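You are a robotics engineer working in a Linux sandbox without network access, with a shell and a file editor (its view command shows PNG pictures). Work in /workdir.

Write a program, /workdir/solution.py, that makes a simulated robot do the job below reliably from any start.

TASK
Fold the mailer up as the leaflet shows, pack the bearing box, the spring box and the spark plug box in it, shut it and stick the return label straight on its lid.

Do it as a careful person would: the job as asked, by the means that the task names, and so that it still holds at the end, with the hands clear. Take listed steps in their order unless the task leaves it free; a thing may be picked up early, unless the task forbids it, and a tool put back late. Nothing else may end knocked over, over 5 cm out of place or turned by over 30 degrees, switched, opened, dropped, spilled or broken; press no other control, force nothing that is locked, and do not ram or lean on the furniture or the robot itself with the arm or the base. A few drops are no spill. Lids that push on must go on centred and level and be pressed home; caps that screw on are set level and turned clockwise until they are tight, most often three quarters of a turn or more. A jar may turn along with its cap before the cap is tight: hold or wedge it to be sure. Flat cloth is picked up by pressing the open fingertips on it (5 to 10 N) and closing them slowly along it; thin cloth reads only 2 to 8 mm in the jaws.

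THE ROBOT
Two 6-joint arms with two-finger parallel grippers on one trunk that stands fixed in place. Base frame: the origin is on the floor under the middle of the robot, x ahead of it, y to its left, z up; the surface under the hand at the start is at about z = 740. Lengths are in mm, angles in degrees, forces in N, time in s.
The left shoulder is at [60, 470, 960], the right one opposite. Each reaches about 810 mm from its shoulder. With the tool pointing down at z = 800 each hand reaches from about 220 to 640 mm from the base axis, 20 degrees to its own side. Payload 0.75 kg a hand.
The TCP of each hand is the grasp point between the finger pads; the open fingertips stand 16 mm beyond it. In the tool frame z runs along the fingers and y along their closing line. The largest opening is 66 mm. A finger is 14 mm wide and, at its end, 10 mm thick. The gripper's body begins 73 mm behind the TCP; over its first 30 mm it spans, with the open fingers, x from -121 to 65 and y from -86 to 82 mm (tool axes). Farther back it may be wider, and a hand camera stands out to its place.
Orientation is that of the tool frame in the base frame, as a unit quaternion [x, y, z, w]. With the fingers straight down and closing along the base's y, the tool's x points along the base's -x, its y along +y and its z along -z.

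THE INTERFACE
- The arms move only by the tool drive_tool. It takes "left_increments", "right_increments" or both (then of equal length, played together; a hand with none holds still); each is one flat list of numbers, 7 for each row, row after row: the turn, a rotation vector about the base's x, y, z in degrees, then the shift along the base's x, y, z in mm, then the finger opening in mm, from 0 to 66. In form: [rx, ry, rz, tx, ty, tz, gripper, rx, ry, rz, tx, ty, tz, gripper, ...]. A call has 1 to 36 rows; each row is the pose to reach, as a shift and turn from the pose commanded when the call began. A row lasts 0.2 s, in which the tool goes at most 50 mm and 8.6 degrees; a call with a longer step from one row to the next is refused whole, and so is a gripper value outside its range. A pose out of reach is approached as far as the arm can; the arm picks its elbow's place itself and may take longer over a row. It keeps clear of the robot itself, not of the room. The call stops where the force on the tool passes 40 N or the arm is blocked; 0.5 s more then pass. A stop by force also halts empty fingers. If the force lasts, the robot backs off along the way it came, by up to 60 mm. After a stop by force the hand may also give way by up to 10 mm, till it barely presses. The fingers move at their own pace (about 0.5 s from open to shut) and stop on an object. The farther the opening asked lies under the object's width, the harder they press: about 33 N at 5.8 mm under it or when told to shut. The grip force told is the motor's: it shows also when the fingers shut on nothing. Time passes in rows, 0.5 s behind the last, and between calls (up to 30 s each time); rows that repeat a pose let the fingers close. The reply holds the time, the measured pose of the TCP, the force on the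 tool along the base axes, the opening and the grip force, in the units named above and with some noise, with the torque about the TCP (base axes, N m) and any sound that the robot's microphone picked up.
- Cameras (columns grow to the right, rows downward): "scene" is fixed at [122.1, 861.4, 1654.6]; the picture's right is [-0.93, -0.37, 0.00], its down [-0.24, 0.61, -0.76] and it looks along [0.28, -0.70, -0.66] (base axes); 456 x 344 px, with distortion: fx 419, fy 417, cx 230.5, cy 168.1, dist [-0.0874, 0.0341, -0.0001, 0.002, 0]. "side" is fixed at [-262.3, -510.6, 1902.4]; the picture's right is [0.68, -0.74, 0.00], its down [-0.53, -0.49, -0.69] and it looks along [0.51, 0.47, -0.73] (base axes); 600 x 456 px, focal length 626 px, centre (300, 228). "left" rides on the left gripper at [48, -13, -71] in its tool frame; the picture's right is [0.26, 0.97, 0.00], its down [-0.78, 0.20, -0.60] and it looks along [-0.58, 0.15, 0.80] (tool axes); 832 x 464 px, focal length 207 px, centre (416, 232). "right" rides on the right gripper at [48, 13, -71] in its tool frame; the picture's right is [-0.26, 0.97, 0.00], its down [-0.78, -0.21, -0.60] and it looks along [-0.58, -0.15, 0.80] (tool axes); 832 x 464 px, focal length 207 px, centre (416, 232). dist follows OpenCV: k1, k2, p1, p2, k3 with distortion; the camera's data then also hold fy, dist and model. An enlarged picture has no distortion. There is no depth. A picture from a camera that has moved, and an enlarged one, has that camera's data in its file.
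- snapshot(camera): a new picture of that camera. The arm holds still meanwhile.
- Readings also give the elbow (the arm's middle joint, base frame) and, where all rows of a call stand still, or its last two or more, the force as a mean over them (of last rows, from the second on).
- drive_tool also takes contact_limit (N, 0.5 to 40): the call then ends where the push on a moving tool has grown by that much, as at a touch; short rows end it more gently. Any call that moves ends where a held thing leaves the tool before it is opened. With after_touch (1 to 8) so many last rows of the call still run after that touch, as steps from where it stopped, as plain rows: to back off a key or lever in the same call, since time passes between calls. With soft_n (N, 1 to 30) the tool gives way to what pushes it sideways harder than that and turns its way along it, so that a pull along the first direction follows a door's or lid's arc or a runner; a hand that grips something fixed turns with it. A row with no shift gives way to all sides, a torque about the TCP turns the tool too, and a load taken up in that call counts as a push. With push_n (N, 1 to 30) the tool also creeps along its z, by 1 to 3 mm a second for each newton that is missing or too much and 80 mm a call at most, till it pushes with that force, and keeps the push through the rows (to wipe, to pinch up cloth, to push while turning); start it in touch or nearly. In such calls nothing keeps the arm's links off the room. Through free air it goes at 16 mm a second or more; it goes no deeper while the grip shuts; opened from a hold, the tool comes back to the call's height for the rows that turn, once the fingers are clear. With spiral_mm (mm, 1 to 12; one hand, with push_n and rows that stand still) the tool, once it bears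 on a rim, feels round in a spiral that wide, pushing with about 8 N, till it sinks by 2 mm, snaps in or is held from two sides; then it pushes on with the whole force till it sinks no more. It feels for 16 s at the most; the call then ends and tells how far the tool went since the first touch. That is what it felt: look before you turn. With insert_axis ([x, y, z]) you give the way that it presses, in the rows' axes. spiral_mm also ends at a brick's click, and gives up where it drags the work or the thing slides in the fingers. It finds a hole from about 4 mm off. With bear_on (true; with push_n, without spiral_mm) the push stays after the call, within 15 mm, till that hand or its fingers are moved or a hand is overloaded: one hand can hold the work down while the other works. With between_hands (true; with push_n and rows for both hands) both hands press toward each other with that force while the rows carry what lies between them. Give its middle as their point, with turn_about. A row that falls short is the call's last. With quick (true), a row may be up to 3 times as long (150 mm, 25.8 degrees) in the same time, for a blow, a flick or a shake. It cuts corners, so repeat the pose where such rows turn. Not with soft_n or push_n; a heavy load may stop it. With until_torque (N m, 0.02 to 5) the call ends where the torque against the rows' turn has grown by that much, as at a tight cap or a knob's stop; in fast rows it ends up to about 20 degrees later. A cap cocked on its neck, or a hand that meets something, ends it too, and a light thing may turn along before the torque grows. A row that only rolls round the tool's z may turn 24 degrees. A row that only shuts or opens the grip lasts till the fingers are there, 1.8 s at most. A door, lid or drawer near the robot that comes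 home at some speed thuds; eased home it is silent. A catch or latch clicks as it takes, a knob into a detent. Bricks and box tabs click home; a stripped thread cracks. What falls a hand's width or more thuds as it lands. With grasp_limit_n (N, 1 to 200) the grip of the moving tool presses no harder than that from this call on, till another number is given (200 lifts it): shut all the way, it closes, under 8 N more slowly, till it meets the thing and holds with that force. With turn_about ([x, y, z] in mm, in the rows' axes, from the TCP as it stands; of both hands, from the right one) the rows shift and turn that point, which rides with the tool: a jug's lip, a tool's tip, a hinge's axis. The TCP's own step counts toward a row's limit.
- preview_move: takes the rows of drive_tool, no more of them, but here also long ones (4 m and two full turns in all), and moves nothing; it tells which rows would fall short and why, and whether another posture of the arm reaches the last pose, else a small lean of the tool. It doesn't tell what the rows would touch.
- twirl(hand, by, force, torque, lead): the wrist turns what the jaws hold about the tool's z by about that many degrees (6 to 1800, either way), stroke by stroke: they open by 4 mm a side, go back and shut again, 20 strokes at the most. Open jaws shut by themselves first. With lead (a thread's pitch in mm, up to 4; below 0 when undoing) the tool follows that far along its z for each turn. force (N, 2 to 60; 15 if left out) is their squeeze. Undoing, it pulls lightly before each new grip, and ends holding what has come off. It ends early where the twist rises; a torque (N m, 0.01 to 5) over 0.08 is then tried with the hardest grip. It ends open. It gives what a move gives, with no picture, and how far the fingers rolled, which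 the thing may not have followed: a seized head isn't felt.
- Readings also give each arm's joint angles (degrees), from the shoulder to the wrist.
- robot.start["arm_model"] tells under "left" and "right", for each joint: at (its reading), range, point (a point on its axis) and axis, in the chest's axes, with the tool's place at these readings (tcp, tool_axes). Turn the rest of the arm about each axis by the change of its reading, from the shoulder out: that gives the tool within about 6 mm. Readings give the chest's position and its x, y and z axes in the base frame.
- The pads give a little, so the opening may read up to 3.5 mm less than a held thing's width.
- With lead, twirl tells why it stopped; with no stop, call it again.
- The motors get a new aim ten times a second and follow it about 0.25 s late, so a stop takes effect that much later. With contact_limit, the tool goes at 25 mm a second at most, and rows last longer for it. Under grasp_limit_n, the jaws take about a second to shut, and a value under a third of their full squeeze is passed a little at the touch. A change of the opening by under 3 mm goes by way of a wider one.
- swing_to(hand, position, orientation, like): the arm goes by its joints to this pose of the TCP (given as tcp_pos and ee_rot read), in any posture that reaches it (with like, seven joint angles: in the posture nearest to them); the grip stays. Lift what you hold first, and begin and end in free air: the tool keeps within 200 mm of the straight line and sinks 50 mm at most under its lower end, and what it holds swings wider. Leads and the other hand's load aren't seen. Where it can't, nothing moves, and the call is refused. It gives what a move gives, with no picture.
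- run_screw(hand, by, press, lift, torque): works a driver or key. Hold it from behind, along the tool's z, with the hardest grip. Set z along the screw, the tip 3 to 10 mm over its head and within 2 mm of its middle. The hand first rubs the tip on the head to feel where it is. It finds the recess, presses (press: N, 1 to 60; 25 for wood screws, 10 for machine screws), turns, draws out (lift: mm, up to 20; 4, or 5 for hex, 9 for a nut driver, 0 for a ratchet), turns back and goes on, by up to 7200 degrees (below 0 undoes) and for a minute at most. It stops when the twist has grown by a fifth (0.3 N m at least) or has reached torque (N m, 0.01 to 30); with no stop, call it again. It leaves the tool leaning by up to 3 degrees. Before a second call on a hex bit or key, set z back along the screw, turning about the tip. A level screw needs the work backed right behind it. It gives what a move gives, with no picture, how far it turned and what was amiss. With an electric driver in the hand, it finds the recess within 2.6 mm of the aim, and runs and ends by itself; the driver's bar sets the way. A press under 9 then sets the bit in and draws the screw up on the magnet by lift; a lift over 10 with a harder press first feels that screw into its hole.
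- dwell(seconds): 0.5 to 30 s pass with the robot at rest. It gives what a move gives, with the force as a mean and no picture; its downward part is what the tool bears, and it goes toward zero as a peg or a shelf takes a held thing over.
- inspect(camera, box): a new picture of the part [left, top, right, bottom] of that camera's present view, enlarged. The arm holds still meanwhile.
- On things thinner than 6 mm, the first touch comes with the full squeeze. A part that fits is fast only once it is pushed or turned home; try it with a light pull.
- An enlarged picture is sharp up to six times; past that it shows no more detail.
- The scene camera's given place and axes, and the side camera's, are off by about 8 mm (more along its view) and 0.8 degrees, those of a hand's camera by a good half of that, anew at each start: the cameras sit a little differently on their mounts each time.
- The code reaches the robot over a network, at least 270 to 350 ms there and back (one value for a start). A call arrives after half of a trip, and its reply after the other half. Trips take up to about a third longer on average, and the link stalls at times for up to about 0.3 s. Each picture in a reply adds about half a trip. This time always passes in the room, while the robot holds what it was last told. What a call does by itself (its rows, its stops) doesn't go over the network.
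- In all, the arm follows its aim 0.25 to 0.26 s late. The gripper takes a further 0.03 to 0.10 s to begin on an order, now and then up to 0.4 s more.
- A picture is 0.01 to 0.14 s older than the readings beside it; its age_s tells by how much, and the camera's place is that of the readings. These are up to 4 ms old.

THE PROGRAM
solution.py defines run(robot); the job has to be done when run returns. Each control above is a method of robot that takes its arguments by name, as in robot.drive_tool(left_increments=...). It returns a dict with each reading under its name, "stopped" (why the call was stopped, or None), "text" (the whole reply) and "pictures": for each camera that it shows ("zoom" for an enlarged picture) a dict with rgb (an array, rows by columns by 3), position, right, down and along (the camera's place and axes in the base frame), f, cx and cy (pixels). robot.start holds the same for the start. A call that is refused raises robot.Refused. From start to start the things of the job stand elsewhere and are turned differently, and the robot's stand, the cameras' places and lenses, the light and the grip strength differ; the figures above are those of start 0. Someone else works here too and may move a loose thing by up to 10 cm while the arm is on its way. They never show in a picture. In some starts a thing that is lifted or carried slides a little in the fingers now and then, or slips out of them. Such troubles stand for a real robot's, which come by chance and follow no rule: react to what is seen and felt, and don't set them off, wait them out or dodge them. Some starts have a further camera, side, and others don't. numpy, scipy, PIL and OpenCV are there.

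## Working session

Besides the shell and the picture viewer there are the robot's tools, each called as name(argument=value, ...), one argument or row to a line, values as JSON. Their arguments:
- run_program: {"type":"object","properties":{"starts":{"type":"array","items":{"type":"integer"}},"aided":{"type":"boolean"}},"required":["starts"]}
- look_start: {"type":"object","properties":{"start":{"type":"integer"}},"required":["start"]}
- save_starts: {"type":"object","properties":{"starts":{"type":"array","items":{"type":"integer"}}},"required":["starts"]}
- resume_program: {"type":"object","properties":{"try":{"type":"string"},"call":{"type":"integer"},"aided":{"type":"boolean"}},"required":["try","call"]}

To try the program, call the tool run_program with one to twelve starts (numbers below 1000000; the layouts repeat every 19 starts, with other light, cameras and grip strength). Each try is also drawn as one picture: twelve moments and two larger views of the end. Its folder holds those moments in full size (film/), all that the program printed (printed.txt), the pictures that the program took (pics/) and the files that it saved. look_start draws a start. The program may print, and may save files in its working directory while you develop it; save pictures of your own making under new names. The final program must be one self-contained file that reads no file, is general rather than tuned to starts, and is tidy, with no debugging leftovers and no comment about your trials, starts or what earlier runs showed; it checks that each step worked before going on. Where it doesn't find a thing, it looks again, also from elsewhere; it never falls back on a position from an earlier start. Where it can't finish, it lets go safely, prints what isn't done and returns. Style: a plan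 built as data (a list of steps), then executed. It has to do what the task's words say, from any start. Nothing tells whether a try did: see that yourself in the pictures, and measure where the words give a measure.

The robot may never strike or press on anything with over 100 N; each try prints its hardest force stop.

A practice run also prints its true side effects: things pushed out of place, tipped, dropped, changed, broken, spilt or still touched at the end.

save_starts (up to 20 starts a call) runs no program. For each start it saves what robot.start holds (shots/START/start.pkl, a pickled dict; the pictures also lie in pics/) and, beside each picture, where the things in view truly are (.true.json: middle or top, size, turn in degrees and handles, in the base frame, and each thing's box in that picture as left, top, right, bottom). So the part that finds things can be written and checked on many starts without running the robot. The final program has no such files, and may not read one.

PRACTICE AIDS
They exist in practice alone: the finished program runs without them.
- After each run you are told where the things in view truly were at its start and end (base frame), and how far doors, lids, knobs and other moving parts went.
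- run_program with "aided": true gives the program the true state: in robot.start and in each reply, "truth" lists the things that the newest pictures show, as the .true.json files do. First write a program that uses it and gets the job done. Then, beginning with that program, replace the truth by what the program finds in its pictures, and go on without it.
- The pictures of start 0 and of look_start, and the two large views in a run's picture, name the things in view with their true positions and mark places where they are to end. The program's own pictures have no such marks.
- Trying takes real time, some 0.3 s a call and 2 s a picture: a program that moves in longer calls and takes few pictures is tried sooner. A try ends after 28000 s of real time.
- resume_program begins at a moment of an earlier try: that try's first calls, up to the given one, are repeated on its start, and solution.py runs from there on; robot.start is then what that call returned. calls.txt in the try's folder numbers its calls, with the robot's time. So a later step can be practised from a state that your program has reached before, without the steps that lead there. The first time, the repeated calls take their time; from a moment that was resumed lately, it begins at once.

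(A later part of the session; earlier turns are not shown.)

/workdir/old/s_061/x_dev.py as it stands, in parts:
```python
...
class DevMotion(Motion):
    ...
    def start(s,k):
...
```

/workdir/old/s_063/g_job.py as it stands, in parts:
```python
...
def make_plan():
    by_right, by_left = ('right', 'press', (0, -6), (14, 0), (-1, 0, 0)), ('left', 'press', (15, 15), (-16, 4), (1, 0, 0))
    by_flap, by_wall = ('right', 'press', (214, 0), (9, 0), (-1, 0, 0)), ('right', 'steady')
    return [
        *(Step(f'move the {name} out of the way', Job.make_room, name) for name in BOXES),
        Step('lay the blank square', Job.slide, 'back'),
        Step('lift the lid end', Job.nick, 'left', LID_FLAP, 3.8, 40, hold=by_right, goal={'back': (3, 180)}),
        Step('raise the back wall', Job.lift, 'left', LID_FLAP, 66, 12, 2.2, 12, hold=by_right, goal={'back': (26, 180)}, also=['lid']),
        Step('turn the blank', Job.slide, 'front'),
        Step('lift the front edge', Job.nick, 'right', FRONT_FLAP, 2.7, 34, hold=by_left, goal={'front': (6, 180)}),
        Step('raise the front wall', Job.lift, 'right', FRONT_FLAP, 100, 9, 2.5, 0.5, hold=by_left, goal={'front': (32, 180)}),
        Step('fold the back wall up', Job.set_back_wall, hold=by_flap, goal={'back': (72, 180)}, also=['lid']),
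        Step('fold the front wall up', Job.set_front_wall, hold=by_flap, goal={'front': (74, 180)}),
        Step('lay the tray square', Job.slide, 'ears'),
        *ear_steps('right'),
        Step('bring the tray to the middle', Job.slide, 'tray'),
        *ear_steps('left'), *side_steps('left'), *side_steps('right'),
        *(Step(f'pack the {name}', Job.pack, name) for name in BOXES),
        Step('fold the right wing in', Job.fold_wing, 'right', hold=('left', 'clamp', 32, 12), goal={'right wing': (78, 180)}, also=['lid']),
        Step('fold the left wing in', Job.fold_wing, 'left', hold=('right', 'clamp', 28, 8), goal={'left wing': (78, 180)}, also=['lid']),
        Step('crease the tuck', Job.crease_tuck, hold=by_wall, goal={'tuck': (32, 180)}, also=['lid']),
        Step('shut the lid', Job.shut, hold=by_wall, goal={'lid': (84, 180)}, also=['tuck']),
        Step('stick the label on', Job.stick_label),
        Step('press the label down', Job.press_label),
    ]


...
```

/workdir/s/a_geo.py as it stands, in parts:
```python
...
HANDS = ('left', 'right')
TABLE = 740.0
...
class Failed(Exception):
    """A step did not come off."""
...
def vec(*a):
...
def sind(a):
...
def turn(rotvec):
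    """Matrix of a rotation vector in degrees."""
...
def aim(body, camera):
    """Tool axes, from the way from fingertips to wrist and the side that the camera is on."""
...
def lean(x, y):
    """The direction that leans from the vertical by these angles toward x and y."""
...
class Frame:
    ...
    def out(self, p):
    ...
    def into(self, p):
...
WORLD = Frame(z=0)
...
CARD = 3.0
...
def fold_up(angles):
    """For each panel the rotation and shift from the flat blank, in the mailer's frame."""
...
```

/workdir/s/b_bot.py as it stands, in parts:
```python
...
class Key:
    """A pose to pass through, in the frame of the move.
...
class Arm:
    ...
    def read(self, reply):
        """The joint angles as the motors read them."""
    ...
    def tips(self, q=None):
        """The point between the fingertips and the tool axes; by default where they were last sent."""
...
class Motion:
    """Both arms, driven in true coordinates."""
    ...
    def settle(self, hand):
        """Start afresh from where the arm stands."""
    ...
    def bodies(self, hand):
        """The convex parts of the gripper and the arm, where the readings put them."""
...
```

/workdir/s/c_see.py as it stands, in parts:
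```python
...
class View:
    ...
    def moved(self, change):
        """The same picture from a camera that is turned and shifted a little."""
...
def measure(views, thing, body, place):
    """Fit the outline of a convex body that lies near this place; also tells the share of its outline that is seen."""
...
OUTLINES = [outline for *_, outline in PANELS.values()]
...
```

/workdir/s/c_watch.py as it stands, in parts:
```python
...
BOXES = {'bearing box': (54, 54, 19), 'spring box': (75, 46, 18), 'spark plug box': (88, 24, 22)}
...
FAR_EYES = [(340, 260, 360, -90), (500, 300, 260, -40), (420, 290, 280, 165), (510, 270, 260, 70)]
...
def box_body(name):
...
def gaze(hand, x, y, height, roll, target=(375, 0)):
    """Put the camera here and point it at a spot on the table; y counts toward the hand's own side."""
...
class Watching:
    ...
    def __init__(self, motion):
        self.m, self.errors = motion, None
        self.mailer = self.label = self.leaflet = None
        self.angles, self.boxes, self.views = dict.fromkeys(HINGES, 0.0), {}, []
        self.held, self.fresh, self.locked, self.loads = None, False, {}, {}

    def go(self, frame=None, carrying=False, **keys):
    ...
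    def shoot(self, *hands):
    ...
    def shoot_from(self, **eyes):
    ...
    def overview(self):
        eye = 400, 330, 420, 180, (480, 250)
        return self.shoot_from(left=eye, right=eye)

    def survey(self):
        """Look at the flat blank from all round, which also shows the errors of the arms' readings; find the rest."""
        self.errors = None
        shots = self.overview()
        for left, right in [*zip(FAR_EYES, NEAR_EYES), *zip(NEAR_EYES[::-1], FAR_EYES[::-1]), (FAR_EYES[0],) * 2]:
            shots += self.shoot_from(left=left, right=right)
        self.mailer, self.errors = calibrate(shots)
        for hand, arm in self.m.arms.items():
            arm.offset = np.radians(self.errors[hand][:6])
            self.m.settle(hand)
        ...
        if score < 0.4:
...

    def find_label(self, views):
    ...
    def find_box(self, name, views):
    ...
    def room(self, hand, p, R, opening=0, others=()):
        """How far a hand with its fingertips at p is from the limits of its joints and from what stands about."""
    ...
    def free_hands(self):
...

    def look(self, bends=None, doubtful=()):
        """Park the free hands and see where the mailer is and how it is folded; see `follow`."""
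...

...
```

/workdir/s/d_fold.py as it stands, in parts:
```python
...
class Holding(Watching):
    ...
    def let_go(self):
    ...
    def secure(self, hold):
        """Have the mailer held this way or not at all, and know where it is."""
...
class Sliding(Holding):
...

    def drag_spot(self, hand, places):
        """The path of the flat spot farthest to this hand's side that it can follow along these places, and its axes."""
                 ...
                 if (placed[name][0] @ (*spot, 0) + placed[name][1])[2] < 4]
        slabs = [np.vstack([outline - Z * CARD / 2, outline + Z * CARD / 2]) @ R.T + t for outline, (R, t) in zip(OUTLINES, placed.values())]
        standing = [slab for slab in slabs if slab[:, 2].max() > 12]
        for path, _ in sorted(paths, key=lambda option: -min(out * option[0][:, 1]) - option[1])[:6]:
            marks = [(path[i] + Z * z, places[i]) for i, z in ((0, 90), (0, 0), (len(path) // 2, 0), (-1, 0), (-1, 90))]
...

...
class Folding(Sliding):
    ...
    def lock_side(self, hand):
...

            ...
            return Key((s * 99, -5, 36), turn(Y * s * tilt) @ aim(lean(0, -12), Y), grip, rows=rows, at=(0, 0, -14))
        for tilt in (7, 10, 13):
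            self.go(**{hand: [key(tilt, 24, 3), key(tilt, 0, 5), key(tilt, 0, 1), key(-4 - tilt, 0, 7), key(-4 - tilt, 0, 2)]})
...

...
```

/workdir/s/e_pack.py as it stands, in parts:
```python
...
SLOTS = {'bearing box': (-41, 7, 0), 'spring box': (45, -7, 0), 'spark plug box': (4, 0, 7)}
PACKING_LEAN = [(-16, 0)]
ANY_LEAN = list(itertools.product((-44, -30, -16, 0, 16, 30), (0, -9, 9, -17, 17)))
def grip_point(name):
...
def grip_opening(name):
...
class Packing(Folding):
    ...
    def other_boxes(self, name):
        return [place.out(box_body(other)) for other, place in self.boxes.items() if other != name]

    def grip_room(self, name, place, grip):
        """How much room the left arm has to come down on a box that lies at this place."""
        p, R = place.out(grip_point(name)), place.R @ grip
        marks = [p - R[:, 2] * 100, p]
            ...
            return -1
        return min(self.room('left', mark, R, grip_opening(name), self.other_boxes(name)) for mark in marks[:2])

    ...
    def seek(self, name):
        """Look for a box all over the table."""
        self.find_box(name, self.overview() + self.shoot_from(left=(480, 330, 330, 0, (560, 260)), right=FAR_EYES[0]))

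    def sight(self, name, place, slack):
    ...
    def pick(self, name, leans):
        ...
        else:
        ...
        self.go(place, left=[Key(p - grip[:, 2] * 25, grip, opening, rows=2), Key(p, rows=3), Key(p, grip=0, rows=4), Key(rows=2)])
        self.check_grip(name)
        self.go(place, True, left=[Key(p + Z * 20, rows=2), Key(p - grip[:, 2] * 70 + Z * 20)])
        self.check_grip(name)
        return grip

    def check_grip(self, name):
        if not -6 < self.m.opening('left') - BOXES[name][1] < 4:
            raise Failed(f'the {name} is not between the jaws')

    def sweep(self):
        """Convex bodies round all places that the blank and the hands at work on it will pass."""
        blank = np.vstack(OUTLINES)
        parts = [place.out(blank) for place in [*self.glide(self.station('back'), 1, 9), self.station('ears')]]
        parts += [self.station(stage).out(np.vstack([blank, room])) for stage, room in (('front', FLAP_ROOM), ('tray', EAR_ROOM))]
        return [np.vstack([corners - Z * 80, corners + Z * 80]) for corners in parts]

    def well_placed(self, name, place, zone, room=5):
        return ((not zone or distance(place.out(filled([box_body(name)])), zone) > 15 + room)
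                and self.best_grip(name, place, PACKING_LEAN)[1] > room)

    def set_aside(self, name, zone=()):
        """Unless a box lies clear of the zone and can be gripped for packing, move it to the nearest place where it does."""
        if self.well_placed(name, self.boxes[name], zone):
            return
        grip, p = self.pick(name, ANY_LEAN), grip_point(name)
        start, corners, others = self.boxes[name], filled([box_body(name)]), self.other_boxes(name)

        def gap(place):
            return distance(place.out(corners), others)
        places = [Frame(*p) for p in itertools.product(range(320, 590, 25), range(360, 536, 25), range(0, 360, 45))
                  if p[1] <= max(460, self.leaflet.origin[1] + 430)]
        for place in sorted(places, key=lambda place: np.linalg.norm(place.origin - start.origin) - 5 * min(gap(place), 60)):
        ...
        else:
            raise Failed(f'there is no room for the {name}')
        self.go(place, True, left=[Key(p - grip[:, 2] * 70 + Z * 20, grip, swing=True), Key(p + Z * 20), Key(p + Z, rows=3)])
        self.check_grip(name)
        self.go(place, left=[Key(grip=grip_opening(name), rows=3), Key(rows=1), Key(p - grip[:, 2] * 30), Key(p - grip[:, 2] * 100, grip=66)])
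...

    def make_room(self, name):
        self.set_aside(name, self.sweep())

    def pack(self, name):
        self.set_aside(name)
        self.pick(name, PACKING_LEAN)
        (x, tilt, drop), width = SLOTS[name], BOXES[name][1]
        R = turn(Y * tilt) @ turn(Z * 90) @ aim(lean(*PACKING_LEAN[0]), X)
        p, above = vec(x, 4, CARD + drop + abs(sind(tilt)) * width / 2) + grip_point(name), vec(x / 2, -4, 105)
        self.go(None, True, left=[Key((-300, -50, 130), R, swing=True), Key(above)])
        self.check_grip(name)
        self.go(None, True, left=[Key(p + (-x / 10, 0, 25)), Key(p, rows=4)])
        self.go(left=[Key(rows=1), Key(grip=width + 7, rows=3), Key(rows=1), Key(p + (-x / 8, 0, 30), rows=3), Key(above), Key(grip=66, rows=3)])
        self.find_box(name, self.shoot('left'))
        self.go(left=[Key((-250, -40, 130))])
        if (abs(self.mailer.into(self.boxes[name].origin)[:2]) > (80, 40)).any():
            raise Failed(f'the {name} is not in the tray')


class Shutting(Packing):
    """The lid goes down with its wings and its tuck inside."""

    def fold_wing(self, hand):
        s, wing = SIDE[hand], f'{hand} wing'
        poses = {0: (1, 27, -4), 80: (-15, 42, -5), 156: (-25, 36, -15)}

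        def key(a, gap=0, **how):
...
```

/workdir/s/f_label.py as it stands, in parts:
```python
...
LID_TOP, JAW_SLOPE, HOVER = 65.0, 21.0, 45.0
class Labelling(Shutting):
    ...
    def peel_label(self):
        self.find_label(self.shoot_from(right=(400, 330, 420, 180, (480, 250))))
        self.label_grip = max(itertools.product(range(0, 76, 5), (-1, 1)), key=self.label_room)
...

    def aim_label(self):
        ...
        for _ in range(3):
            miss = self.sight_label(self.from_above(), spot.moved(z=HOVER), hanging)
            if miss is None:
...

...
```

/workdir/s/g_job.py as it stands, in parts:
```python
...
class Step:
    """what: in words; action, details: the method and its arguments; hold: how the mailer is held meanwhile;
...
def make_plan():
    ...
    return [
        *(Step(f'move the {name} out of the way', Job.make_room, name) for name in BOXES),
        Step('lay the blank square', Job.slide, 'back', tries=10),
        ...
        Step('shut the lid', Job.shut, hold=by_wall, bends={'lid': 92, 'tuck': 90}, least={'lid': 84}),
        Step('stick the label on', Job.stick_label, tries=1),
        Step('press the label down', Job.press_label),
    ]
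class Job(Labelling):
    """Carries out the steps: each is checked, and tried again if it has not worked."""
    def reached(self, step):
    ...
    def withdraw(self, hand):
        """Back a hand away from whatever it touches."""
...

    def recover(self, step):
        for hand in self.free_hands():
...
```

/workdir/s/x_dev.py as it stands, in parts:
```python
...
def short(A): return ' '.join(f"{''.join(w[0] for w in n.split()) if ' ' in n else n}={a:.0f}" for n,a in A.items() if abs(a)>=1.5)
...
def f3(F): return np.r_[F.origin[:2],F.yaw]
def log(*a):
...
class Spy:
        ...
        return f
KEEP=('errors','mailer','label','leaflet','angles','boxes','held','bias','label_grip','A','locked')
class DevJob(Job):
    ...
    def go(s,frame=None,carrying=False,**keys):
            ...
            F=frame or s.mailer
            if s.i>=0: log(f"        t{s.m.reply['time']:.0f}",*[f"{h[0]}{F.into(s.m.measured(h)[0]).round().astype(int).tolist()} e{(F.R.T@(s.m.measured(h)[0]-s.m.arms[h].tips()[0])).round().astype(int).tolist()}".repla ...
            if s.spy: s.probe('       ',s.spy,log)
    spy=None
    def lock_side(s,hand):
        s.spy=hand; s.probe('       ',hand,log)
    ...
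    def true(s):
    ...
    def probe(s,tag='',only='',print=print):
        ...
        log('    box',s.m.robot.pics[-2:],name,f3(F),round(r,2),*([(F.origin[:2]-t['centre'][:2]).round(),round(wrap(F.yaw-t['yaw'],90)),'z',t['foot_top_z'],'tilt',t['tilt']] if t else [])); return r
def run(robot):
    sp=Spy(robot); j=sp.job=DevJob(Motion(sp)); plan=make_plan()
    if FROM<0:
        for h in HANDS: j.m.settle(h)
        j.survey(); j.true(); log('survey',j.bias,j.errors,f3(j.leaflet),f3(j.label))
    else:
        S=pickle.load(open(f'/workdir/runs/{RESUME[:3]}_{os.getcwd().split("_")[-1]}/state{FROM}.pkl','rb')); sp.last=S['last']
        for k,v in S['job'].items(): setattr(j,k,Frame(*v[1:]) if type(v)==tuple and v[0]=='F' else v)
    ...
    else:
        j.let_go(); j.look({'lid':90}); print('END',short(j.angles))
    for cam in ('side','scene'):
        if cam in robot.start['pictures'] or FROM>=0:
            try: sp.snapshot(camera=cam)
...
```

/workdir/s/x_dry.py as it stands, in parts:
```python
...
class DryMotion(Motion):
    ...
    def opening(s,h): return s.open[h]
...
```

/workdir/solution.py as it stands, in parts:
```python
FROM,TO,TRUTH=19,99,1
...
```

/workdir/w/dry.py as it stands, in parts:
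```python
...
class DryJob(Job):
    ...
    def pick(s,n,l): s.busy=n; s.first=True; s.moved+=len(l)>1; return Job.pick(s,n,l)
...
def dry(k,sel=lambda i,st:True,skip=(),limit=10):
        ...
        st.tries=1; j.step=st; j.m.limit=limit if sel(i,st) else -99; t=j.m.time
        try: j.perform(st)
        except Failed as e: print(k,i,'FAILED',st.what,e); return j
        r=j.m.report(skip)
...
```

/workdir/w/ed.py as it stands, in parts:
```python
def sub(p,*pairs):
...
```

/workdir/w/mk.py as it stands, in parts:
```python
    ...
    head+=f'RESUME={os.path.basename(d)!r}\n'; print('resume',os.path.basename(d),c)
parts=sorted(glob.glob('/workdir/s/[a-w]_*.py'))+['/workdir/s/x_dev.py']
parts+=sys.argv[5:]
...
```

```bash
cd /workdir; python3 - <<'E' || exit
exec(open('w/ed.py').read())
sub('f_label.py',"spot.moved(z=HOVER), hanging)","spot.moved(z=HOVER), hanging, 40)")
sub('d_fold.py','for tilt in (7, 10, 13):','for tilt in (9, 11, 13):')
# packing
sub('e_pack.py',
'''        return [place.out(box_body(other)) for other, place in self.boxes.items() if other != name]
''','''        return [place.out(box_body(other)) for other, place in self.boxes.items() if other != name]

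    def in_tray(self, name):
        return (abs(self.mailer.into(self.boxes[name].origin)[:2]) < (85, 42)).all() and bool(self.locked)
''',
'''        return min(self.room('left', mark, R, grip_opening(name), self.other_boxes(name)) for mark in marks[:2])''',
'''        others = self.other_boxes(name) + [self.mailer.out(slab) for slab in self.standing()]
        return min(self.room('left', mark, R, grip_opening(name), others) for mark in marks)''',
'''        self.find_box(name, self.overview() + self.shoot_from(left=(480, 330, 330, 0, (560, 260)), right=FAR_EYES[0]))
''','''        x, y, _ = self.mailer.origin
        self.find_box(name, self.overview() + self.shoot_from(left=(480, 330, 330, 0, (560, 260)), right=FAR_EYES[0])
                      + self.shoot_from(left=(x - 40, y + 60, 330, -90, (x, y + 60))))
''',
("        self.check_grip(name)\n        self.go(place, True, left=[Key(p + Z * 20, rows=2)","    def sweep("),
'''        self.check_grip(name)
        self.loads['left'] = name, grip
        self.go(place, True, left=[Key(p + Z * 20, rows=2), Key(p - grip[:, 2] * 70 + Z * 20)])
        self.check_grip(name)
        return grip

    def grips(self, name):
        return -6 < self.m.opening('left') - BOXES[name][1] < 4

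    def check_grip(self, name):
        if not self.grips(name):
            raise Failed(f'the {name} is not between the jaws')

    def set_down(self, place):
        name, grip = self.loads['left']
        p = grip_point(name)
        self.go(place, True, left=[Key(p - grip[:, 2] * 70 + Z * 20, grip, swing=True), Key(p + Z * 20), Key(p + Z, rows=3)])
        self.check_grip(name)
        del self.loads['left']
        self.go(place, left=[Key(grip=grip_opening(name), rows=3), Key(rows=1), Key(p - grip[:, 2] * 30), Key(p - grip[:, 2] * 100, grip=66)])
        self.find_box(name, self.shoot('left'))

    def put_back(self):
        """A box that is still between the jaws goes back to where it was taken from."""
        name, p = self.loads['left'][0], self.m.arms['left'].tips()[0]
        if self.grips(name):
            self.go(WORLD, True, left=[Key((*p[:2], max(p[2], TABLE + 105)))])
            self.set_down(self.boxes[name])
        self.loads.pop('left', None)

''',
("        if self.well_placed(name, self.boxes[name], zone):","        start, corners"),
'''        if self.tries:
            self.seek(name)
        if self.in_tray(name) or self.well_placed(name, self.boxes[name], zone):
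            return
        grip = self.pick(name, ANY_LEAN)
''',
("                break\n        else:\n            raise Failed(f'there is no room","    def make_room"),
'''                return self.set_down(place)
        raise Failed(f'there is no room for the {name}')

''',
("    def pack(self, name):","class Shutting"),
'''    def pack(self, name):
        self.set_aside(name)
        if self.in_tray(name):
            return
        grip = self.pick(name, PACKING_LEAN)
        (x, tilt, drop), width = SLOTS[name], BOXES[name][1]
        R = turn(Y * tilt) @ turn(Z * 90) @ aim(lean(*PACKING_LEAN[0]), X)
        p, above = vec(x, 4, CARD + drop + abs(sind(tilt)) * width / 2) + grip_point(name), vec(x / 2, -4, 105)
        self.go(None, True, left=[Key((-300, -50, 130), R, swing=True), Key(above)])
        self.check_grip(name)
        held = self.mailer.moved(*above[:2], 90, above[2] - grip_point(name)[2])
        found, seen = measure(self.shoot('left'), name, box_body(name) @ turn(X * tilt).T, held)
        self.slid = held.into(found.origin), found.yaw - held.yaw, seen
        self.go(None, True, left=[Key(p + (-x / 10, 0, 25)), Key(p, rows=4)])
        del self.loads['left']
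        self.go(left=[Key(rows=1), Key(grip=width + 7, rows=3), Key(rows=1), Key(p + (-x / 8, 0, 30), rows=3), Key(above), Key(grip=66, rows=3)])
        self.find_box(name, self.shoot('left'))
        self.go(left=[Key((-250, -40, 130))])
        if not self.in_tray(name):
            raise Failed(f'the {name} is not in the tray')


''')
sub('d_fold.py',('        slabs = [np.vstack([outline - Z','        for path, _ in sorted'),'        standing = self.standing()\n',
'''    def drag_spot(self''','''    def standing(self):
        """The panels that stand up from the table, as convex bodies."""
        slabs = [np.vstack([outline - Z * CARD / 2, outline + Z * CARD / 2]) @ R.T + t
                 for outline, (R, t) in zip(OUTLINES, fold_up(self.angles).values())]
        return [slab for slab in slabs if slab[:, 2].max() > 12]

    def drag_spot(self''')
sub('c_watch.py',
'''        self.errors = None
        shots = self.overview()
''','''        self.errors = None
        for hand in HANDS:
            self.m.settle(hand)
        shots = self.overview()
''',
'''        eye = 400, 330, 420, 180, (480, 250)
''','''        """Both cameras high over their halves of the table; from elsewhere at each new try."""
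        eye = 400 + self.tries % 2 * 50, 330 - self.tries % 3 * 50, 420, 180, (480, 250)
''',
'self.held, self.fresh, self.locked, self.loads = None, False, {}, {}','self.held, self.fresh, self.locked, self.loads, self.tries = None, False, {}, {}, 0')
sub('f_label.py',"self.find_label(self.shoot_from(right=(400, 330, 420, 180, (480, 250))))","self.find_label(self.overview()[1:])")
sub('g_job.py',
'''        *(Step(f'move the {name} out''','''        Step('look round', Job.survey),
        *(Step(f'move the {name} out''',
"Job.stick_label, tries=1)","Job.stick_label)","Job.press_label),","Job.press_label, tries=2),",
("    def recover(self, step):",None),
'''    def stand_back(self):
        """Set down a box, and take the hands off the mailer."""
        if 'left' in self.loads:
            self.put_back()
        for hand in self.free_hands():
            if self.m.arms[hand].tips()[0][2] < TABLE + 200:
                self.withdraw(hand)
        self.let_go()

    def attempt(self, step, after_trouble):
        if after_trouble:
            self.stand_back()
        if self.errors and step.action is not Job.survey:
            if after_trouble:
                self.look(step.bends, step.bends)
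            if step.least and self.reached(step):
                return True
            self.secure(step.hold)
        step.action(self, *step.details)
        if step.least:
            self.look(step.bends, step.least)
        return self.reached(step)

    def perform(self, step):
        trouble = None
        for self.tries in range(step.tries):
            try:
                if self.attempt(step, bool(trouble)):
                    return
                trouble = None
            except (Failed, self.m.robot.Refused) as why:
                trouble = why
                print(f'{step.what}: {why}')
        raise Failed(trouble or 'it does not stay')

    def finish(self):
        for _ in range(3):
            try:
                self.stand_back()
                return self.go(WORLD, **{hand: [gaze(hand, 400, 330, 420, 180, (480, 250))] for hand in self.free_hands()})
            except (Failed, self.m.robot.Refused) as why:
                print(f'clear the hands: {why}')


def run(robot):
    job, plan = Job(Motion(robot)), make_plan()
    for i, step in enumerate(plan):
        try:
            job.perform(step)
        except Failed as why:
            print(f'Could not {step.what}: {why}.', 'Not done:', *(f'- {rest.what}' for rest in plan[i:]), sep='\\n')
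            break
    else:
        print('The mailer is folded, packed, shut and labelled.')
    job.finish()
''')
sub('x_dev.py',
"KEEP=('errors','mailer','label','leaflet','angles','boxes','held','bias','label_grip','A','locked')","KEEP=('errors','mailer','label','leaflet','angles','boxes','held','bias','label_grip','A','locked','loads')",
"            if s.i>=0: log(","            if s.i>0: log(",
"            if s.spy: s.probe('       ',s.spy,log)\n","",
("    spy=None\n","    def look(s"),'''    def survey(s):
        Job.survey(s); s.true(); log('survey',s.bias,s.errors,f3(s.leaflet),f3(s.label))
    def sight_label(s,views,place,*a):
        r=Job.sight_label(s,views,place,*a); t=s.m.robot.new.get('return label'); log('    label',s.m.robot.n-1,r,*([t['centre'],t.get('yaw'),t.get('tilt'),'place',f3(place)] if t else [])); return r
    def pack(s,name):
        s.slid=None
        try: Job.pack(s,name)
        finally: log('    slid',s.slid)
''',
("    if FROM<0:\n","        S=pickle"),"    if FROM>=0:\n",
"sp=Spy(robot); j=sp.job=DevJob(Motion(sp)); plan=make_plan()","sp=Spy(robot); sp.last={a:b for a,b in robot.start.items() if a not in('pictures','arm_model','truth')}; j=sp.job=DevJob(Motion(sp)); plan=make_plan()",
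"        j.let_go(); j.look({'lid':90}); print('END',short(j.angles))\n","        print('END',short(j.angles))\n    j.finish()\n",
"def run(robot):\n    sp=",'''def dev(st):
    if st.action is not Job.survey: st.action=getattr(DevJob,st.action.__name__)
    return st
_cal=calibrate
def calibrate(shots):
    global align; _al=align
    def align(*a): r=_al(*a); log('hits',(r[2]*100).astype(int)); return r
    try: return _cal(shots)
    finally: align=_al
def run(robot):
    sp=''',
"        try: j.perform(st)\n","        try:\n            j.perform(dev(st))\n            if j.i==0: j.true(); log('survey',j.bias,j.errors,f3(j.leaflet),f3(j.label))\n",
"    def survey(s):\n        Job.survey(s); s.true(); log('survey',s.bias,s.errors,f3(s.leaflet),f3(s.label))\n","")
E
cat w/dry.py w/t3.py s/x_dry.py
```

```text
import glob
for f in sorted(glob.glob('/workdir/s/[a-w]_*.py'))+['/workdir/s/x_dry.py']: exec(open(f).read())
LEAF={0:(801,41,-91),2:(787,62,-83),10:(761,61,-86),11:(688,77,-86),13:(761,181,-86),16:(791,-37,-82),5:(800,60,-90),14:(840,20,-90),15:(790,60,-90)}
_k=Flap.key
def _key(s,a,*x,**k):
    r=_k(s,a,*x,**k); r.a={'back' if 'wing' in s.panel else s.panel:a}; return r
Flap.key=_key
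def _wrap(cls,name,f):
    g=getattr(cls,name)
    def w(s,*x,**k):
        r=g(s,*x,**k); r.a=f(*x); return r
    setattr(cls,name,w)
_wrap(Folding,'bear',lambda p,a,*x:dict(a))
_wrap(Folding,'side_key',lambda h,o,t,i,*x:{f'{h} outer':o,f'{h} top':t,f'{h} inner':i})
_wrap(Shutting,'tuck_key',lambda l,t,*x:{'lid':l,'tuck':t})
_wrap(Shutting,'lid_key',lambda l,*x:{'lid':l,'tuck':90})
RES={'lift the lid end':{'back':5.5},'raise the back wall':{'back':42},'lift the front edge':{'front':11},'raise the front wall':{'front':50},'fold the back wall up':{'back':84},'fold the front wall up':{'front':86},
 'stand the back wall upright':{'back':88},'crease the tuck':{'tuck':50},'shut the lid':{'lid':90,'tuck':90}}
for h in HANDS: RES.update({f'fold the {h} front ear in':{f'{h} front ear':92},f'fold the {h} back ear in':{f'{h} back ear':92,'back':78},f'raise the {h} side':{},f'lift the {h} side flap':{f'{h} top':5,f'{h} inner':11},f'roll the {h} side over and lock it':{f'{h} {n}':90 for n in('outer','top','inner')},f'fold the {h} wing in':{f'{h} wing':93}})
class DryJob(Job):
    TRIES=1
    def __init__(s,k):
        Job.__init__(s,DryMotion()); s.m.job=s; T=layout(k); F=lambda n,z=TABLE:Frame(*T[n]['centre'][:2],T[n]['yaw'],z)
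        s.mailer=F('mailer'); s.label=F('return label',815); s.boxes={n:F(n) for n in BOXES}; s.leaflet=Frame(*LEAF.get(k,(765,60,-90))).moved(y=-96); s.live={}; s.busy=None; s.drags=0; s.moved=0
    def shoot(s,*h): s.m.time+=1+len(h)*.5; return []
    def track(s,b,d):
        s.angles.update(b); s.live={}; return True
    def sight(s,n,p,k): s.first=False; return p
    def find_label(s,v): pass
    def check_grip(s,n): pass
    def drag(s,g): s.drags+=1; Job.drag(s,g)
    def pick(s,n,l): s.busy=n; s.first=True; s.moved+=len(l)>1; return Job.pick(s,n,l)
    def go(s,frame=None,*a,**k): s.last=frame; Job.go(s,frame,*a,**k)
    def find_box(s,n,v):
        if not s.first: s.boxes[n]=s.last or s.mailer.moved(SLOTS[n][0],4,90); s.busy=None
        s.first=False; return 1
def dry(k,sel=lambda i,st:True,skip=(),limit=10):
    j=DryJob(k)
    for i,st in enumerate(make_plan()):
        st.tries=1; j.step=st; j.m.limit=limit if sel(i,st) else -99; t=j.m.time
        try: j.perform(st)
        except Failed as e: print(k,i,'FAILED',st.what,e); return j
        r=j.m.report(skip)
        if r: print(k,i,st.what,'|',r)
    print(k,'time',round(j.m.time),'drags',j.drags,'staged',j.moved,[j.station(n).origin[:2].astype(int).tolist() for n in('back','front','ears','tray')])
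    return j
def search_best(f,x0,sd,n=400,seed=0):
    r=np.random.default_rng(seed)
    def val(x):
        d=f(x)
        return -1e3 if d is None else -4*np.log(np.exp(-np.clip(list(d.values()),-40,60)/4).sum())
    x=vec(x0); v=val(x); s=1.
    for i in range(n):
        y=x+r.normal(size=len(x))*sd*s*(r.random(len(x))<.6); w=val(y)
        if w>v: x,v=y,w
        s=max(.12,1-i/n)
    d=f(x); print(x.round(0),round(v,1),[(k,round(c)) for k,c in sorted(d.items(),key=lambda i:i[1])[:6]] if d else None); return x
exec(open('/workdir/w/dry.py').read())
if sys.argv[1]=='env':
    SAMP={n:p[:1] for n,p in SAMP.items()}
    for k in sys.argv[2:]: j=dry(int(k),skip=[lambda k:k[2] in PANELS or k[2]=='table' or k[2][0]=='R' or k[1:]==('fing','label')],limit=6)
else: j=dry(int(sys.argv[1]),lambda i,s:str(i) in sys.argv[2:])
# offline checker
import pickle,sys
sys.path.insert(0,'/workdir/w')
from lay import layout
np.set_printoptions(precision=1, suppress=True, linewidth=200)
SAMP={n:pave(p[3],6) for n,p in PANELS.items()}
_G={}
PN=['fing','fing','rail','cube','d405','wrist']
def gmodel(g):
    g=round(g/4)*4
    if g not in _G:
        out=[]
        for V in gripper_parts(g):
            H=ConvexHull(V); E={tuple(sorted((s[i],s[i-1]))) for s in H.simplices for i in range(3)}
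            P=np.array([V[a]+(V[b]-V[a])*t for a,b in E for t in np.linspace(0,1,int(np.linalg.norm(V[a]-V[b])/14)+2)])
            out.append((np.unique(H.equations.round(5),axis=0),P,V))
        _G[g]=out
    return _G[g]
def dd(P,E): return (P@E[:,:3].T+E[:,3]).max(1).min()
def clear(state,M,angles,obst={},moving=HANDS):
    out={}; placed=fold_up(angles); W={}
    cards={n:M.out(SAMP[n]@R.T+t) for n,(R,t) in placed.items()}
    for h,(q,g) in state.items():
        p,R,pts,_=chain(h,q); p=p+R[:,2]*TIP; W[h]=(p,R,gmodel(g),pts); out[h,'joint','limit']=leeway(q)
    for h,(p,R,G,pts) in W.items():
        loc={n:(P-p)@R for n,P in cards.items()}
        for (E,P,V),pn in zip(G,PN):
            def put(k,d): out[h,pn,k]=min(d,out.get((h,pn,k),1e9))
            c=V.mean(0); r=np.linalg.norm(V-c,axis=1).max()+25
            for n,L in loc.items():
                if pn=='fing' and cards[n][:,2].max()<TABLE+4: continue
                L=L[((L-c)**2).sum(1)<r*r]
                if len(L): put(n,dd(L,E)-1.5)
            Q=p+P@R.T
            if pn!='fing': put('table',Q[:,2].min()-TABLE)
            if h in moving:
                for n,E2 in obst.items(): put(n,dd(Q,E2))
            if h=='left' and 'right' in W:
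                p2,R2,G2,pts2=W['right']
                if np.linalg.norm(p2-p)>420: continue
                L=(Q-p2)@R2
                for (E2,P2,V2),pn2 in zip(G2,PN):
                    put('R'+pn2,max(dd(L,E2),-99)); put('R'+pn2,dd((p2+P2@R2.T-p)@R,E))
        F=pts[2]+(pts[3]-pts[2])*np.linspace(0,1,8)[:,None]
        out[h,'arm','platform']=np.maximum(F[:,0]-178,F[:,2]-836).min()-42
    return out
def picture(state,M,angles,s=.75):
    views=[(X,-Y,Z),(X,-Z,-Y),(Y,-Z,X)]; ims=[]
    for k,(a,b,d) in enumerate(views):
        im=np.full((int((480 if k==0 else 330)*s),int(620*s),3),255,np.uint8); o=np.array([310,300 if k<2 else 300])*s
        items=[(p[3]@R.T+t,(90,150,200)) for (n,p),(R,t) in zip(PANELS.items(),fold_up(angles).values())]
        items.append((M.into(block((100,178),(-300,400),(773,836))),(200,200,200)))
        for h,(q,g) in state.items():
            p,R=forward(h,q); p=p+R[:,2]*TIP
            items+=[(M.into(p+V@R.T),(90,200,90) if h=='left' else (220,140,110)) for V in gripper_parts(g)]
        for P,c in sorted(items,key=lambda i:(i[0]@d).mean()):
            uv=(np.c_[P@a,P@b]*s+o).astype(np.int32)
            if c!=(90,150,200): uv=cv2.convexHull(uv)
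            ov=im.copy(); cv2.fillPoly(ov,[uv],c); im=cv2.addWeighted(ov,.55,im,.45,0); cv2.polylines(im,[uv],True,(0,0,0),1)
        ims.append(im)
    return np.vstack(ims)
class Rb:
    class Refused(Exception): pass
class DryMotion(Motion):
    "angles follow the keys that carry them (key.a)"
    def __init__(s):
        s.heard='click'; s.arms={h:Arm(h) for h in HANDS}; s.time=0; s.shots=[]; s.limit=10; s.robot=Rb; s.worst={}; s.stride=2; s.open={'left':0,'right':0}
        for h,a in s.arms.items():
            k=gaze(h,*FAR_EYES[0]); a.q=inverse(h,k.p-k.R[:,2]*TIP,k.R); a.push=np.zeros(3); a.grip=66
    def go(s,frame,keys,carrying=False):
        routes={}; marks={}
        for h,ks in keys.items():
            a=s.arms[h]; st=a.q,a.push,a.grip; rows=[]
            try:
              for i,k in enumerate(ks):
                r=a.route(frame,ks[i:],count=1); a.q,a.push,a.grip=r[-1]; rows+=r
                if hasattr(k,'a') and not k.swing: marks[len(rows)-1]=k.a
            finally: a.q,a.push,a.grip=st
            routes[h]=rows
        n=max(map(len,routes.values())); J=s.job
        obst=dict(leaflet=J.leaflet.out(LEAFLET),feeder=J.label.out(FEEDER[0]),label=J.label.out(FEEDER[1]),platform=PLATFORM,**{b.split()[0]:F.out(box_body(b)) for b,F in J.boxes.items() if b!=J.busy}); obst={k:faces(v) for k,v in obst.items()}
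        A=dict(J.angles); A.update(J.live)
        for i in range(n):
            for h,r in routes.items(): a=s.arms[h]; a.q,a.push,a.grip=r[min(i,len(r)-1)]
            if marks and i>=min(marks): J.live.update({m:np.interp(i,list(marks),[v.get(m,bend_of(m,A)) for v in marks.values()]) for m in marks[min(marks)]}); A.update(J.live)
            st={h:(a.q,a.grip) for h,a in s.arms.items()}
            if J.step.action==Job.carry and frame is not J.mailer and J.held and frame.origin[2]==TABLE and not keys[h][0].swing and len(keys)==1 and J.held[0] in keys:
                p,R=s.arms[J.held[0]].tips(); k=keys[J.held[0]][0]; Rm=R@k.R.T; o=p-Rm@k.p; M=Frame(o[0],o[1],np.degrees(np.arctan2(Rm[1,0],Rm[0,0])))
            else: M=J.mailer
            if s.limit>-50 and (i%s.stride==0 or i==n-1):
                for k,d in clear(st,M,A,obst,routes).items():
                    if d<s.worst.get(k,(s.limit+8*(k[2]=='platform'),))[0]: s.worst[k]=(d,len(s.shots),i)
        s.time+=n*.2+.9; s.shots.append((st,J.mailer,A))
    def report(s,skip=()):
        w=[(k,v) for k,v in sorted(s.worst.items(),key=lambda x:x[1][0]) if not any(f(k) for f in skip)]; s.worst={}
        return ' '.join(f"{k[0][0]}.{k[1]}/{k[2].replace('right ','r').replace('left ','l')}={d:.0f}#{g}@{i}" for k,(d,g,i) in w[:7])
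    def measured(s,h): return s.arms[h].tips()
    def opening(s,h): return s.open[h]
    def verify(s,h): pass
    def wait(s,t): s.time+=t
    def draw(s,idx,f='/workdir/w/a.png'): cv2.imwrite(f,np.hstack([picture(*s.shots[i]) for i in idx]))
```

```bash
cd /workdir; python3 - <<'E' || exit
s=open('w/dry.py').read()
s=s.replace("    def check_grip(s,n): pass\n","    def grips(s,n): return True\n    def survey(s): s.errors=True\n    def sight_label(s,v,*a): return None if v is s.views else np.zeros(3)\n")
s=s.replace("def dry(k,","def measure(v,n,b,p): return p,1\ndef dry(k,")
open('w/dry.py','w').write(s)
E
time python3 w/t3.py 3 26 27 28 33 34; echo; python3 w/t3.py 11 33 34
```

```text
Traceback (most recent call last):
  File "/workdir/w/t3.py", line 5, in <module>
    else: j=dry(int(sys.argv[1]),lambda i,s:str(i) in sys.argv[2:])
            ~~~^^^^^^^^^^^^^^^^^^^^^^^^^^^^^^^^^^^^^^^^^^^^^^^^^^^^
  File "<string>", line 44, in dry
  File "<string>", line 114, in perform
  File "<string>", line 105, in attempt
  File "<string>", line 64, in survey
  File "<string>", line 104, in settle
  File "<string>", line 91, in anchor
AttributeError: 'DryMotion' object has no attribute 'reply'

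real	0m1.928s
user	0m1.425s
sys	0m0.260s
Traceback (most recent call last):
  File "/workdir/w/t3.py", line 5, in <module>
    else: j=dry(int(sys.argv[1]),lambda i,s:str(i) in sys.argv[2:])
            ~~~^^^^^^^^^^^^^^^^^^^^^^^^^^^^^^^^^^^^^^^^^^^^^^^^^^^^
  File "<string>", line 44, in dry
  File "<string>", line 114, in perform
  File "<string>", line 105, in attempt
  File "<string>", line 64, in survey
  File "<string>", line 104, in settle
  File "<string>", line 91, in anchor
AttributeError: 'DryMotion' object has no attribute 'reply'
```

```bash
cd /workdir; sed -i 's/^        st.tries=1; j.step=st;/        if i==0: j.errors=True; continue\n        st.tries=1; j.step=st;/' w/dry.py; time python3 w/t3.py 3 26 27 28 33 34; echo; python3 w/t3.py 11 33 34
```

```text
3 26 pack the bearing box | l.fing/front=-5#139@0 l.fing/linner=5#147@4 l.fing/ltop=5#147@4 l.fing/lfront ear=9#147@4
3 27 pack the spring box | l.fing/rtop=4#156@4 l.fing/rinner=4#156@4 l.fing/rfront ear=8#156@4
3 28 pack the spark plug box | l.fing/bearing=-1#165@2 l.fing/spring=0#165@2
3 33 stick the label on | r.fing/label=-11#203@8 l.fing/lid=-2#209@8 r.fing/lid=1#210@0 r.fing/router=1#199@0 r.fing/rtop=1#199@0 r.fing/tuck=2#210@0 r.fing/feeder=2#203@10
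3 34 press the label down | l.fing/lid=-2#214@98
3 time 1423 drags 1 staged 2 [[355, 50], [355, 50], [370, 105], [370, 60]]

11 33 stick the label on | r.fing/label=-11#210@8 l.fing/lid=-2#216@6 r.fing/lid=1#217@0 r.fing/router=1#206@0 r.fing/rtop=1#206@0 r.fing/tuck=2#217@0 r.fing/feeder=2#210@10
11 34 press the label down | l.fing/lid=-2#221@96
11 time 1479 drags 3 staged 3 [[280, 50], [355, 50], [370, 20], [370, 20]]
real	0m19.500s
user	0m19.328s
sys	0m0.224s
```

```bash
cd /workdir; python3 w/mk.py -1 99 0; python3 -c "import ast;ast.parse(open('solution.py').read())"
```

```text
(no output)
```

run_program(
  starts=[20,21,23,24,26,28,29,30,31,32,33,35],
  aided=true,
)

```text
start 20: the program ran to its end; ended at 1729 s after 563 calls; force stops 0; side effects: none; picture: runs/070_start20/film.png
truly, at the start (base frame, mm): mailer middle [310.0, 23.0, 741.0], turned -80.0 degrees; bearing box middle [428.0, 273.0, 749.0], turned -46.0 degrees; mailer inside top [314.0, 23.0, 743.0], turned -80.0 degrees; spring box middle [554.0, 358.0, 749.0], turned 2.0 degrees; spark plug box middle [565.0, 243.0, 751.0], turned 173.0 degrees; return label middle [598.0, -316.0, 815.0], turned -78.0 degrees; mailer right front ear middle [245.0, -115.0, 741.0], turned to -0.0 degrees (shut 90.0, open 0.0); mailer right outer wall middle [332.0, -110.0, 741.0], turned to -0.0 degrees (shut 90.0, open 0.0); mailer right wall top middle [338.0, -145.0, 741.0], turned to 0.0 degrees (shut 90.0, open 0.0); mailer front wall middle [223.0, 8.0, 741.0], turned to 0.0 degrees (shut 90.0, open 0.0); mailer right inner wall middle [344.0, -179.0, 741.0], turned to 0.0 degrees (shut 90.0, open 0.0); mailer right back ear middle [416.0, -86.0, 741.0], turned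 to 0.0 degrees (shut 90.0, open 0.0); mailer back wall middle [397.0, 37.0, 741.0], turned to -0.0 degrees (shut 90.0, open 0.0); mailer left back ear middle [375.0, 160.0, 741.0], turned to 0.0 degrees (shut 90.0, open 0.0); mailer left inner wall middle [276.0, 224.0, 741.0], turned to 0.0 degrees (shut 90.0, open 0.0); mailer left wall top middle [282.0, 190.0, 741.0], turned to 0.0 degrees (shut 90.0, open 0.0)
truly, at the end (base frame, mm): mailer inside top [369.0, 22.0, 743.0], turned -92.0 degrees; return label middle [365.0, -1.0, 804.0], turned -93.0 degrees; mailer left wall top middle [369.0, 122.0, 804.0], turned to 91.7 degrees (shut 90.0, open 0.0); label feeder middle [640.0, -307.0, 777.0], turned -78.0 degrees; mailer left outer wall middle [369.0, 125.0, 773.0], turned to 89.6 degrees (shut 90.0, open 0.0); mailer left lid wing middle [369.0, 113.0, 779.0], turned to 93.2 degrees (shut 90.0, open 0.0); mailer left inner wall middle [369.0, 118.0, 773.0], turned to 87.6 degrees (shut 90.0, open 0.0); mailer right wall top middle [362.0, -78.0, 804.0], turned to 90.8 degrees (shut 90.0, open 0.0); mailer right outer wall middle [362.0, -82.0, 773.0], turned to 89.6 degrees (shut 90.0, open 0.0); mailer right lid wing middle [363.0, -69.0, 779.0], turned to 92.8 degrees (shut 90.0, open 0.0); mailer right inner wall middle [362.0, -74.0, 773.0], turned to 88.5 degrees (shut 90.0, open 0.0); mailer lid middle [365.0, 22.0, 802.0], turned to 91.2 degrees (shut 90.0, open 0.0); mailer back wall middle [421.0, 20.0, 773.0], turned to 91.2 degrees (shut 90.0, open 0.0); mailer leaflet middle [757.0, 134.0, 873.0], turned -84.0 degrees
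truly, parts that move: mailer right front ear turns from 90 (shut) to 0 (open) degrees: -0 at the start, -24.9 to 151.9 on the way, 89.5 at the end; mailer right outer wall turns from 90 (shut) to 0 (open) degrees: -0 at the start, -0 to 90.4 on the way, 89.6 at the end; mailer right wall top turns from 90 (shut) to 0 (open) degrees: 0 at the start, -0.2 to 99.7 on the way, 90.8 at the end; mailer front wall turns from 90 (shut) to 0 (open) degrees: 0 at the start, 0 to 147 on the way, 89.1 at the end; mailer right inner wall turns from 90 (shut) to 0 (open) degrees: 0 at the start, 0 to 98.7 on the way, 88.5 at the end; mailer right back ear turns from 90 (shut) to 0 (open) degrees: 0 at the start, -30.8 to 149.7 on the way, 89.5 at the end; mailer back wall turns from 90 (shut) to 0 (open) degrees: -0 at the start, -0 to 148.8 on the way, 91.2 at the end; mailer left back ear turns from 90 (shut) to 0 (open) degrees: 0 at the start, -30.8 to 152.4 on the way, 89.5 at the end
END front=90 back=92 lid=91 tuck=86 lo=90 li=90 lfe=90 lbe=90 lw=96 ro=90 ri=90 rfe=90 rbe=90 rw=94

start 21: the program ran to its end; ended at 1828 s after 593 calls; force stops 0; side effects: none; picture: runs/070_start21/film.png
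truly, at the start (base frame, mm): mailer middle [342.0, -66.0, 741.0], turned -107.0 degrees; bearing box middle [541.0, 364.0, 749.0], turned -149.0 degrees; mailer inside top [346.0, -67.0, 743.0], turned -107.0 degrees; spring box middle [575.0, 188.0, 749.0], turned -44.0 degrees; spark plug box middle [460.0, 235.0, 751.0], turned 104.0 degrees; return label middle [635.0, -400.0, 815.0], turned -129.0 degrees; mailer back wall middle [426.0, -91.0, 741.0], turned to -0.0 degrees (shut 90.0, open 0.0); mailer right outer wall middle [303.0, -195.0, 741.0], turned to -0.0 degrees (shut 90.0, open 0.0); mailer front wall middle [258.0, -41.0, 741.0], turned to 0.0 degrees (shut 90.0, open 0.0); mailer right back ear middle [389.0, -210.0, 741.0], turned to 0.0 degrees (shut 90.0, open 0.0); mailer right front ear middle [223.0, -161.0, 741.0], turned to -0.0 degrees (shut 90.0, open 0.0); mailer right wall top middle [293.0, -229.0, 741.0], turned to 0.0 degrees (shut 90.0, open 0.0); mailer right inner wall middle [284.0, -261.0, 741.0], turned to 0.0 degrees (shut 90.0, open 0.0); mailer lid middle [509.0, -116.0, 741.0], turned to -0.0 degrees (shut 90.0, open 0.0); mailer left outer wall middle [380.0, 64.0, 741.0], turned to -0.0 degrees (shut 90.0, open 0.0); mailer left back ear middle [460.0, 29.0, 741.0], turned to 0.0 degrees (shut 90.0, open 0.0)
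truly, at the end (base frame, mm): mailer inside top [367.0, 23.0, 743.0], turned -92.0 degrees; return label middle [365.0, 1.0, 804.0], turned -94.0 degrees; mailer left wall top middle [365.0, 124.0, 804.0], turned to 92.1 degrees (shut 90.0, open 0.0); mailer left outer wall middle [365.0, 127.0, 773.0], turned to 89.6 degrees (shut 90.0, open 0.0); mailer left lid wing middle [371.0, 114.0, 779.0], turned to 93.1 degrees (shut 90.0, open 0.0); mailer left inner wall middle [365.0, 120.0, 773.0], turned to 87.3 degrees (shut 90.0, open 0.0); mailer right wall top middle [360.0, -77.0, 804.0], turned to 91.6 degrees (shut 90.0, open 0.0); label feeder middle [669.0, -427.0, 777.0], turned -129.0 degrees; mailer right back ear middle [393.0, -78.0, 773.0], turned to 89.5 degrees (shut 90.0, open 0.0); mailer right outer wall middle [360.0, -80.0, 773.0], turned to 89.6 degrees (shut 90.0, open 0.0); mailer right lid wing middle [367.0, -65.0, 779.0], turned to 99.0 degrees (shut 90.0, open 0.0); mailer right inner wall middle [360.0, -73.0, 773.0], turned to 87.7 degrees (shut 90.0, open 0.0); mailer lid middle [368.0, 23.0, 802.0], turned to 96.2 degrees (shut 90.0, open 0.0); mailer back wall middle [421.0, 22.0, 773.0], turned to 86.2 degrees (shut 90.0, open 0.0)
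truly, parts that move: mailer back wall turns from 90 (shut) to 0 (open) degrees: -0 at the start, -0 to 144.2 on the way, 86.2 at the end; mailer right outer wall turns from 90 (shut) to 0 (open) degrees: -0 at the start, -0 to 90.5 on the way, 89.6 at the end; mailer front wall turns from 90 (shut) to 0 (open) degrees: 0 at the start, 0 to 147.7 on the way, 90.1 at the end; mailer right back ear turns from 90 (shut) to 0 (open) degrees: 0 at the start, -18.2 to 153 on the way, 89.5 at the end; mailer right front ear turns from 90 (shut) to 0 (open) degrees: -0 at the start, -27.2 to 152.6 on the way, 89.5 at the end; mailer right wall top turns from 90 (shut) to 0 (open) degrees: 0 at the start, -0.3 to 98.8 on the way, 91.6 at the end; mailer right inner wall turns from 90 (shut) to 0 (open) degrees: 0 at the start, 0 to 100 on the way, 87.7 at the end; mailer lid turns from 90 (shut) to 0 (open) degrees: -0 at the start, -4 to 96.2 on the way, 96.2 at the end
21 roll the left side over and lock it tries 2
END front=88 back=88 lid=97 tuck=80 lo=90 li=90 lfe=90 lbe=90 lw=91 ro=90 ri=90 rfe=90 rbe=90 rw=97

start 23: the program ran to its end; ended at 2213 s after 782 calls; force stops 0; side effects: none; picture: runs/070_start23/film.png
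truly, at the start (base frame, mm): mailer middle [346.0, 52.0, 741.0], turned -113.0 degrees; bearing box middle [511.0, 381.0, 749.0], turned 169.0 degrees; mailer inside top [349.0, 50.0, 743.0], turned -113.0 degrees; spring box middle [602.0, 275.0, 749.0], turned -28.0 degrees; spark plug box middle [310.0, 335.0, 751.0], turned -79.0 degrees; return label middle [436.0, -356.0, 815.0], turned -66.0 degrees; mailer right back ear middle [377.0, -97.0, 741.0], turned to 0.0 degrees (shut 90.0, open 0.0); mailer right outer wall middle [293.0, -73.0, 741.0], turned to -0.0 degrees (shut 90.0, open 0.0); mailer back wall middle [427.0, 17.0, 741.0], turned to -0.0 degrees (shut 90.0, open 0.0); mailer right wall top middle [279.0, -105.0, 741.0], turned to 0.0 degrees (shut 90.0, open 0.0); mailer right inner wall middle [266.0, -136.0, 741.0], turned to 0.0 degrees (shut 90.0, open 0.0); mailer right front ear middle [217.0, -29.0, 741.0], turned to -0.0 degrees (shut 90.0, open 0.0); mailer right lid wing middle [461.0, -123.0, 741.0], turned to 0.0 degrees (shut 90.0, open 0.0); mailer front wall middle [265.0, 86.0, 741.0], turned to 0.0 degrees (shut 90.0, open 0.0); mailer lid middle [506.0, -17.0, 741.0], turned to -0.0 degrees (shut 90.0, open 0.0); mailer left front ear middle [315.0, 201.0, 741.0], turned to -0.0 degrees (shut 90.0, open 0.0)
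truly, at the end (base frame, mm): mailer middle [362.0, 28.0, 741.0], turned -91.0 degrees; bearing box middle [366.0, 72.0, 752.0], turned -92.0 degrees; mailer inside top [366.0, 28.0, 743.0], turned -91.0 degrees; spring box middle [366.0, -15.0, 752.0], turned -1.0 degrees; spark plug box middle [365.0, 388.0, 751.0], turned -180.0 degrees; return label middle [436.0, -356.0, 815.0], turned -66.0 degrees; mailer left lid wing middle [428.0, 142.0, 860.0], turned to 0.8 degrees (shut 90.0, open 0.0); label feeder middle [475.0, -339.0, 777.0], turned -66.0 degrees; mailer right lid wing middle [423.0, -88.0, 860.0], turned to -0.0 degrees (shut 90.0, open 0.0); mailer tuck flap middle [430.0, 27.0, 942.0], turned to -0.1 degrees (shut 90.0, open 0.0); mailer left wall top middle [364.0, 129.0, 804.0], turned to 91.0 degrees (shut 90.0, open 0.0); mailer left back ear middle [398.0, 128.0, 773.0], turned to 89.5 degrees (shut 90.0, open 0.0); mailer left outer wall middle [364.0, 132.0, 773.0], turned to 89.6 degrees (shut 90.0, open 0.0); mailer lid middle [425.0, 27.0, 859.0], turned to 0.3 degrees (shut 90.0, open 0.0); mailer left inner wall middle [364.0, 125.0, 773.0], turned to 88.4 degrees (shut 90.0, open 0.0); mailer right wall top middle [360.0, -72.0, 804.0], turned to 91.0 degrees (shut 90.0, open 0.0)
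truly, parts that move: mailer right back ear turns from 90 (shut) to 0 (open) degrees: 0 at the start, -29.6 to 153.8 on the way, 89.5 at the end; mailer right outer wall turns from 90 (shut) to 0 (open) degrees: -0 at the start, -0 to 90.5 on the way, 89.6 at the end; mailer back wall turns from 90 (shut) to 0 (open) degrees: -0 at the start, -0 to 148.6 on the way, 86.6 at the end; mailer right wall top turns from 90 (shut) to 0 (open) degrees: 0 at the start, -0.3 to 99.5 on the way, 91 at the end; mailer right inner wall turns from 90 (shut) to 0 (open) degrees: 0 at the start, 0 to 100.1 on the way, 88.3 at the end; mailer right front ear turns from 90 (shut) to 0 (open) degrees: -0 at the start, -27.3 to 153.2 on the way, 89.5 at the end; mailer right lid wing turns from 90 (shut) to 0 (open) degrees: 0 at the start, 0 to 0 on the way, -0 at the end; mailer front wall turns from 90 (shut) to 0 (open) degrees: 0 at the start, 0 to 147.8 on the way, 90.2 at the end
pack the spark plug box: the spark plug box is not clearly seen
pack the spark plug box: the spark plug box is not clearly seen
pack the spark plug box: the spark plug box is not clearly seen
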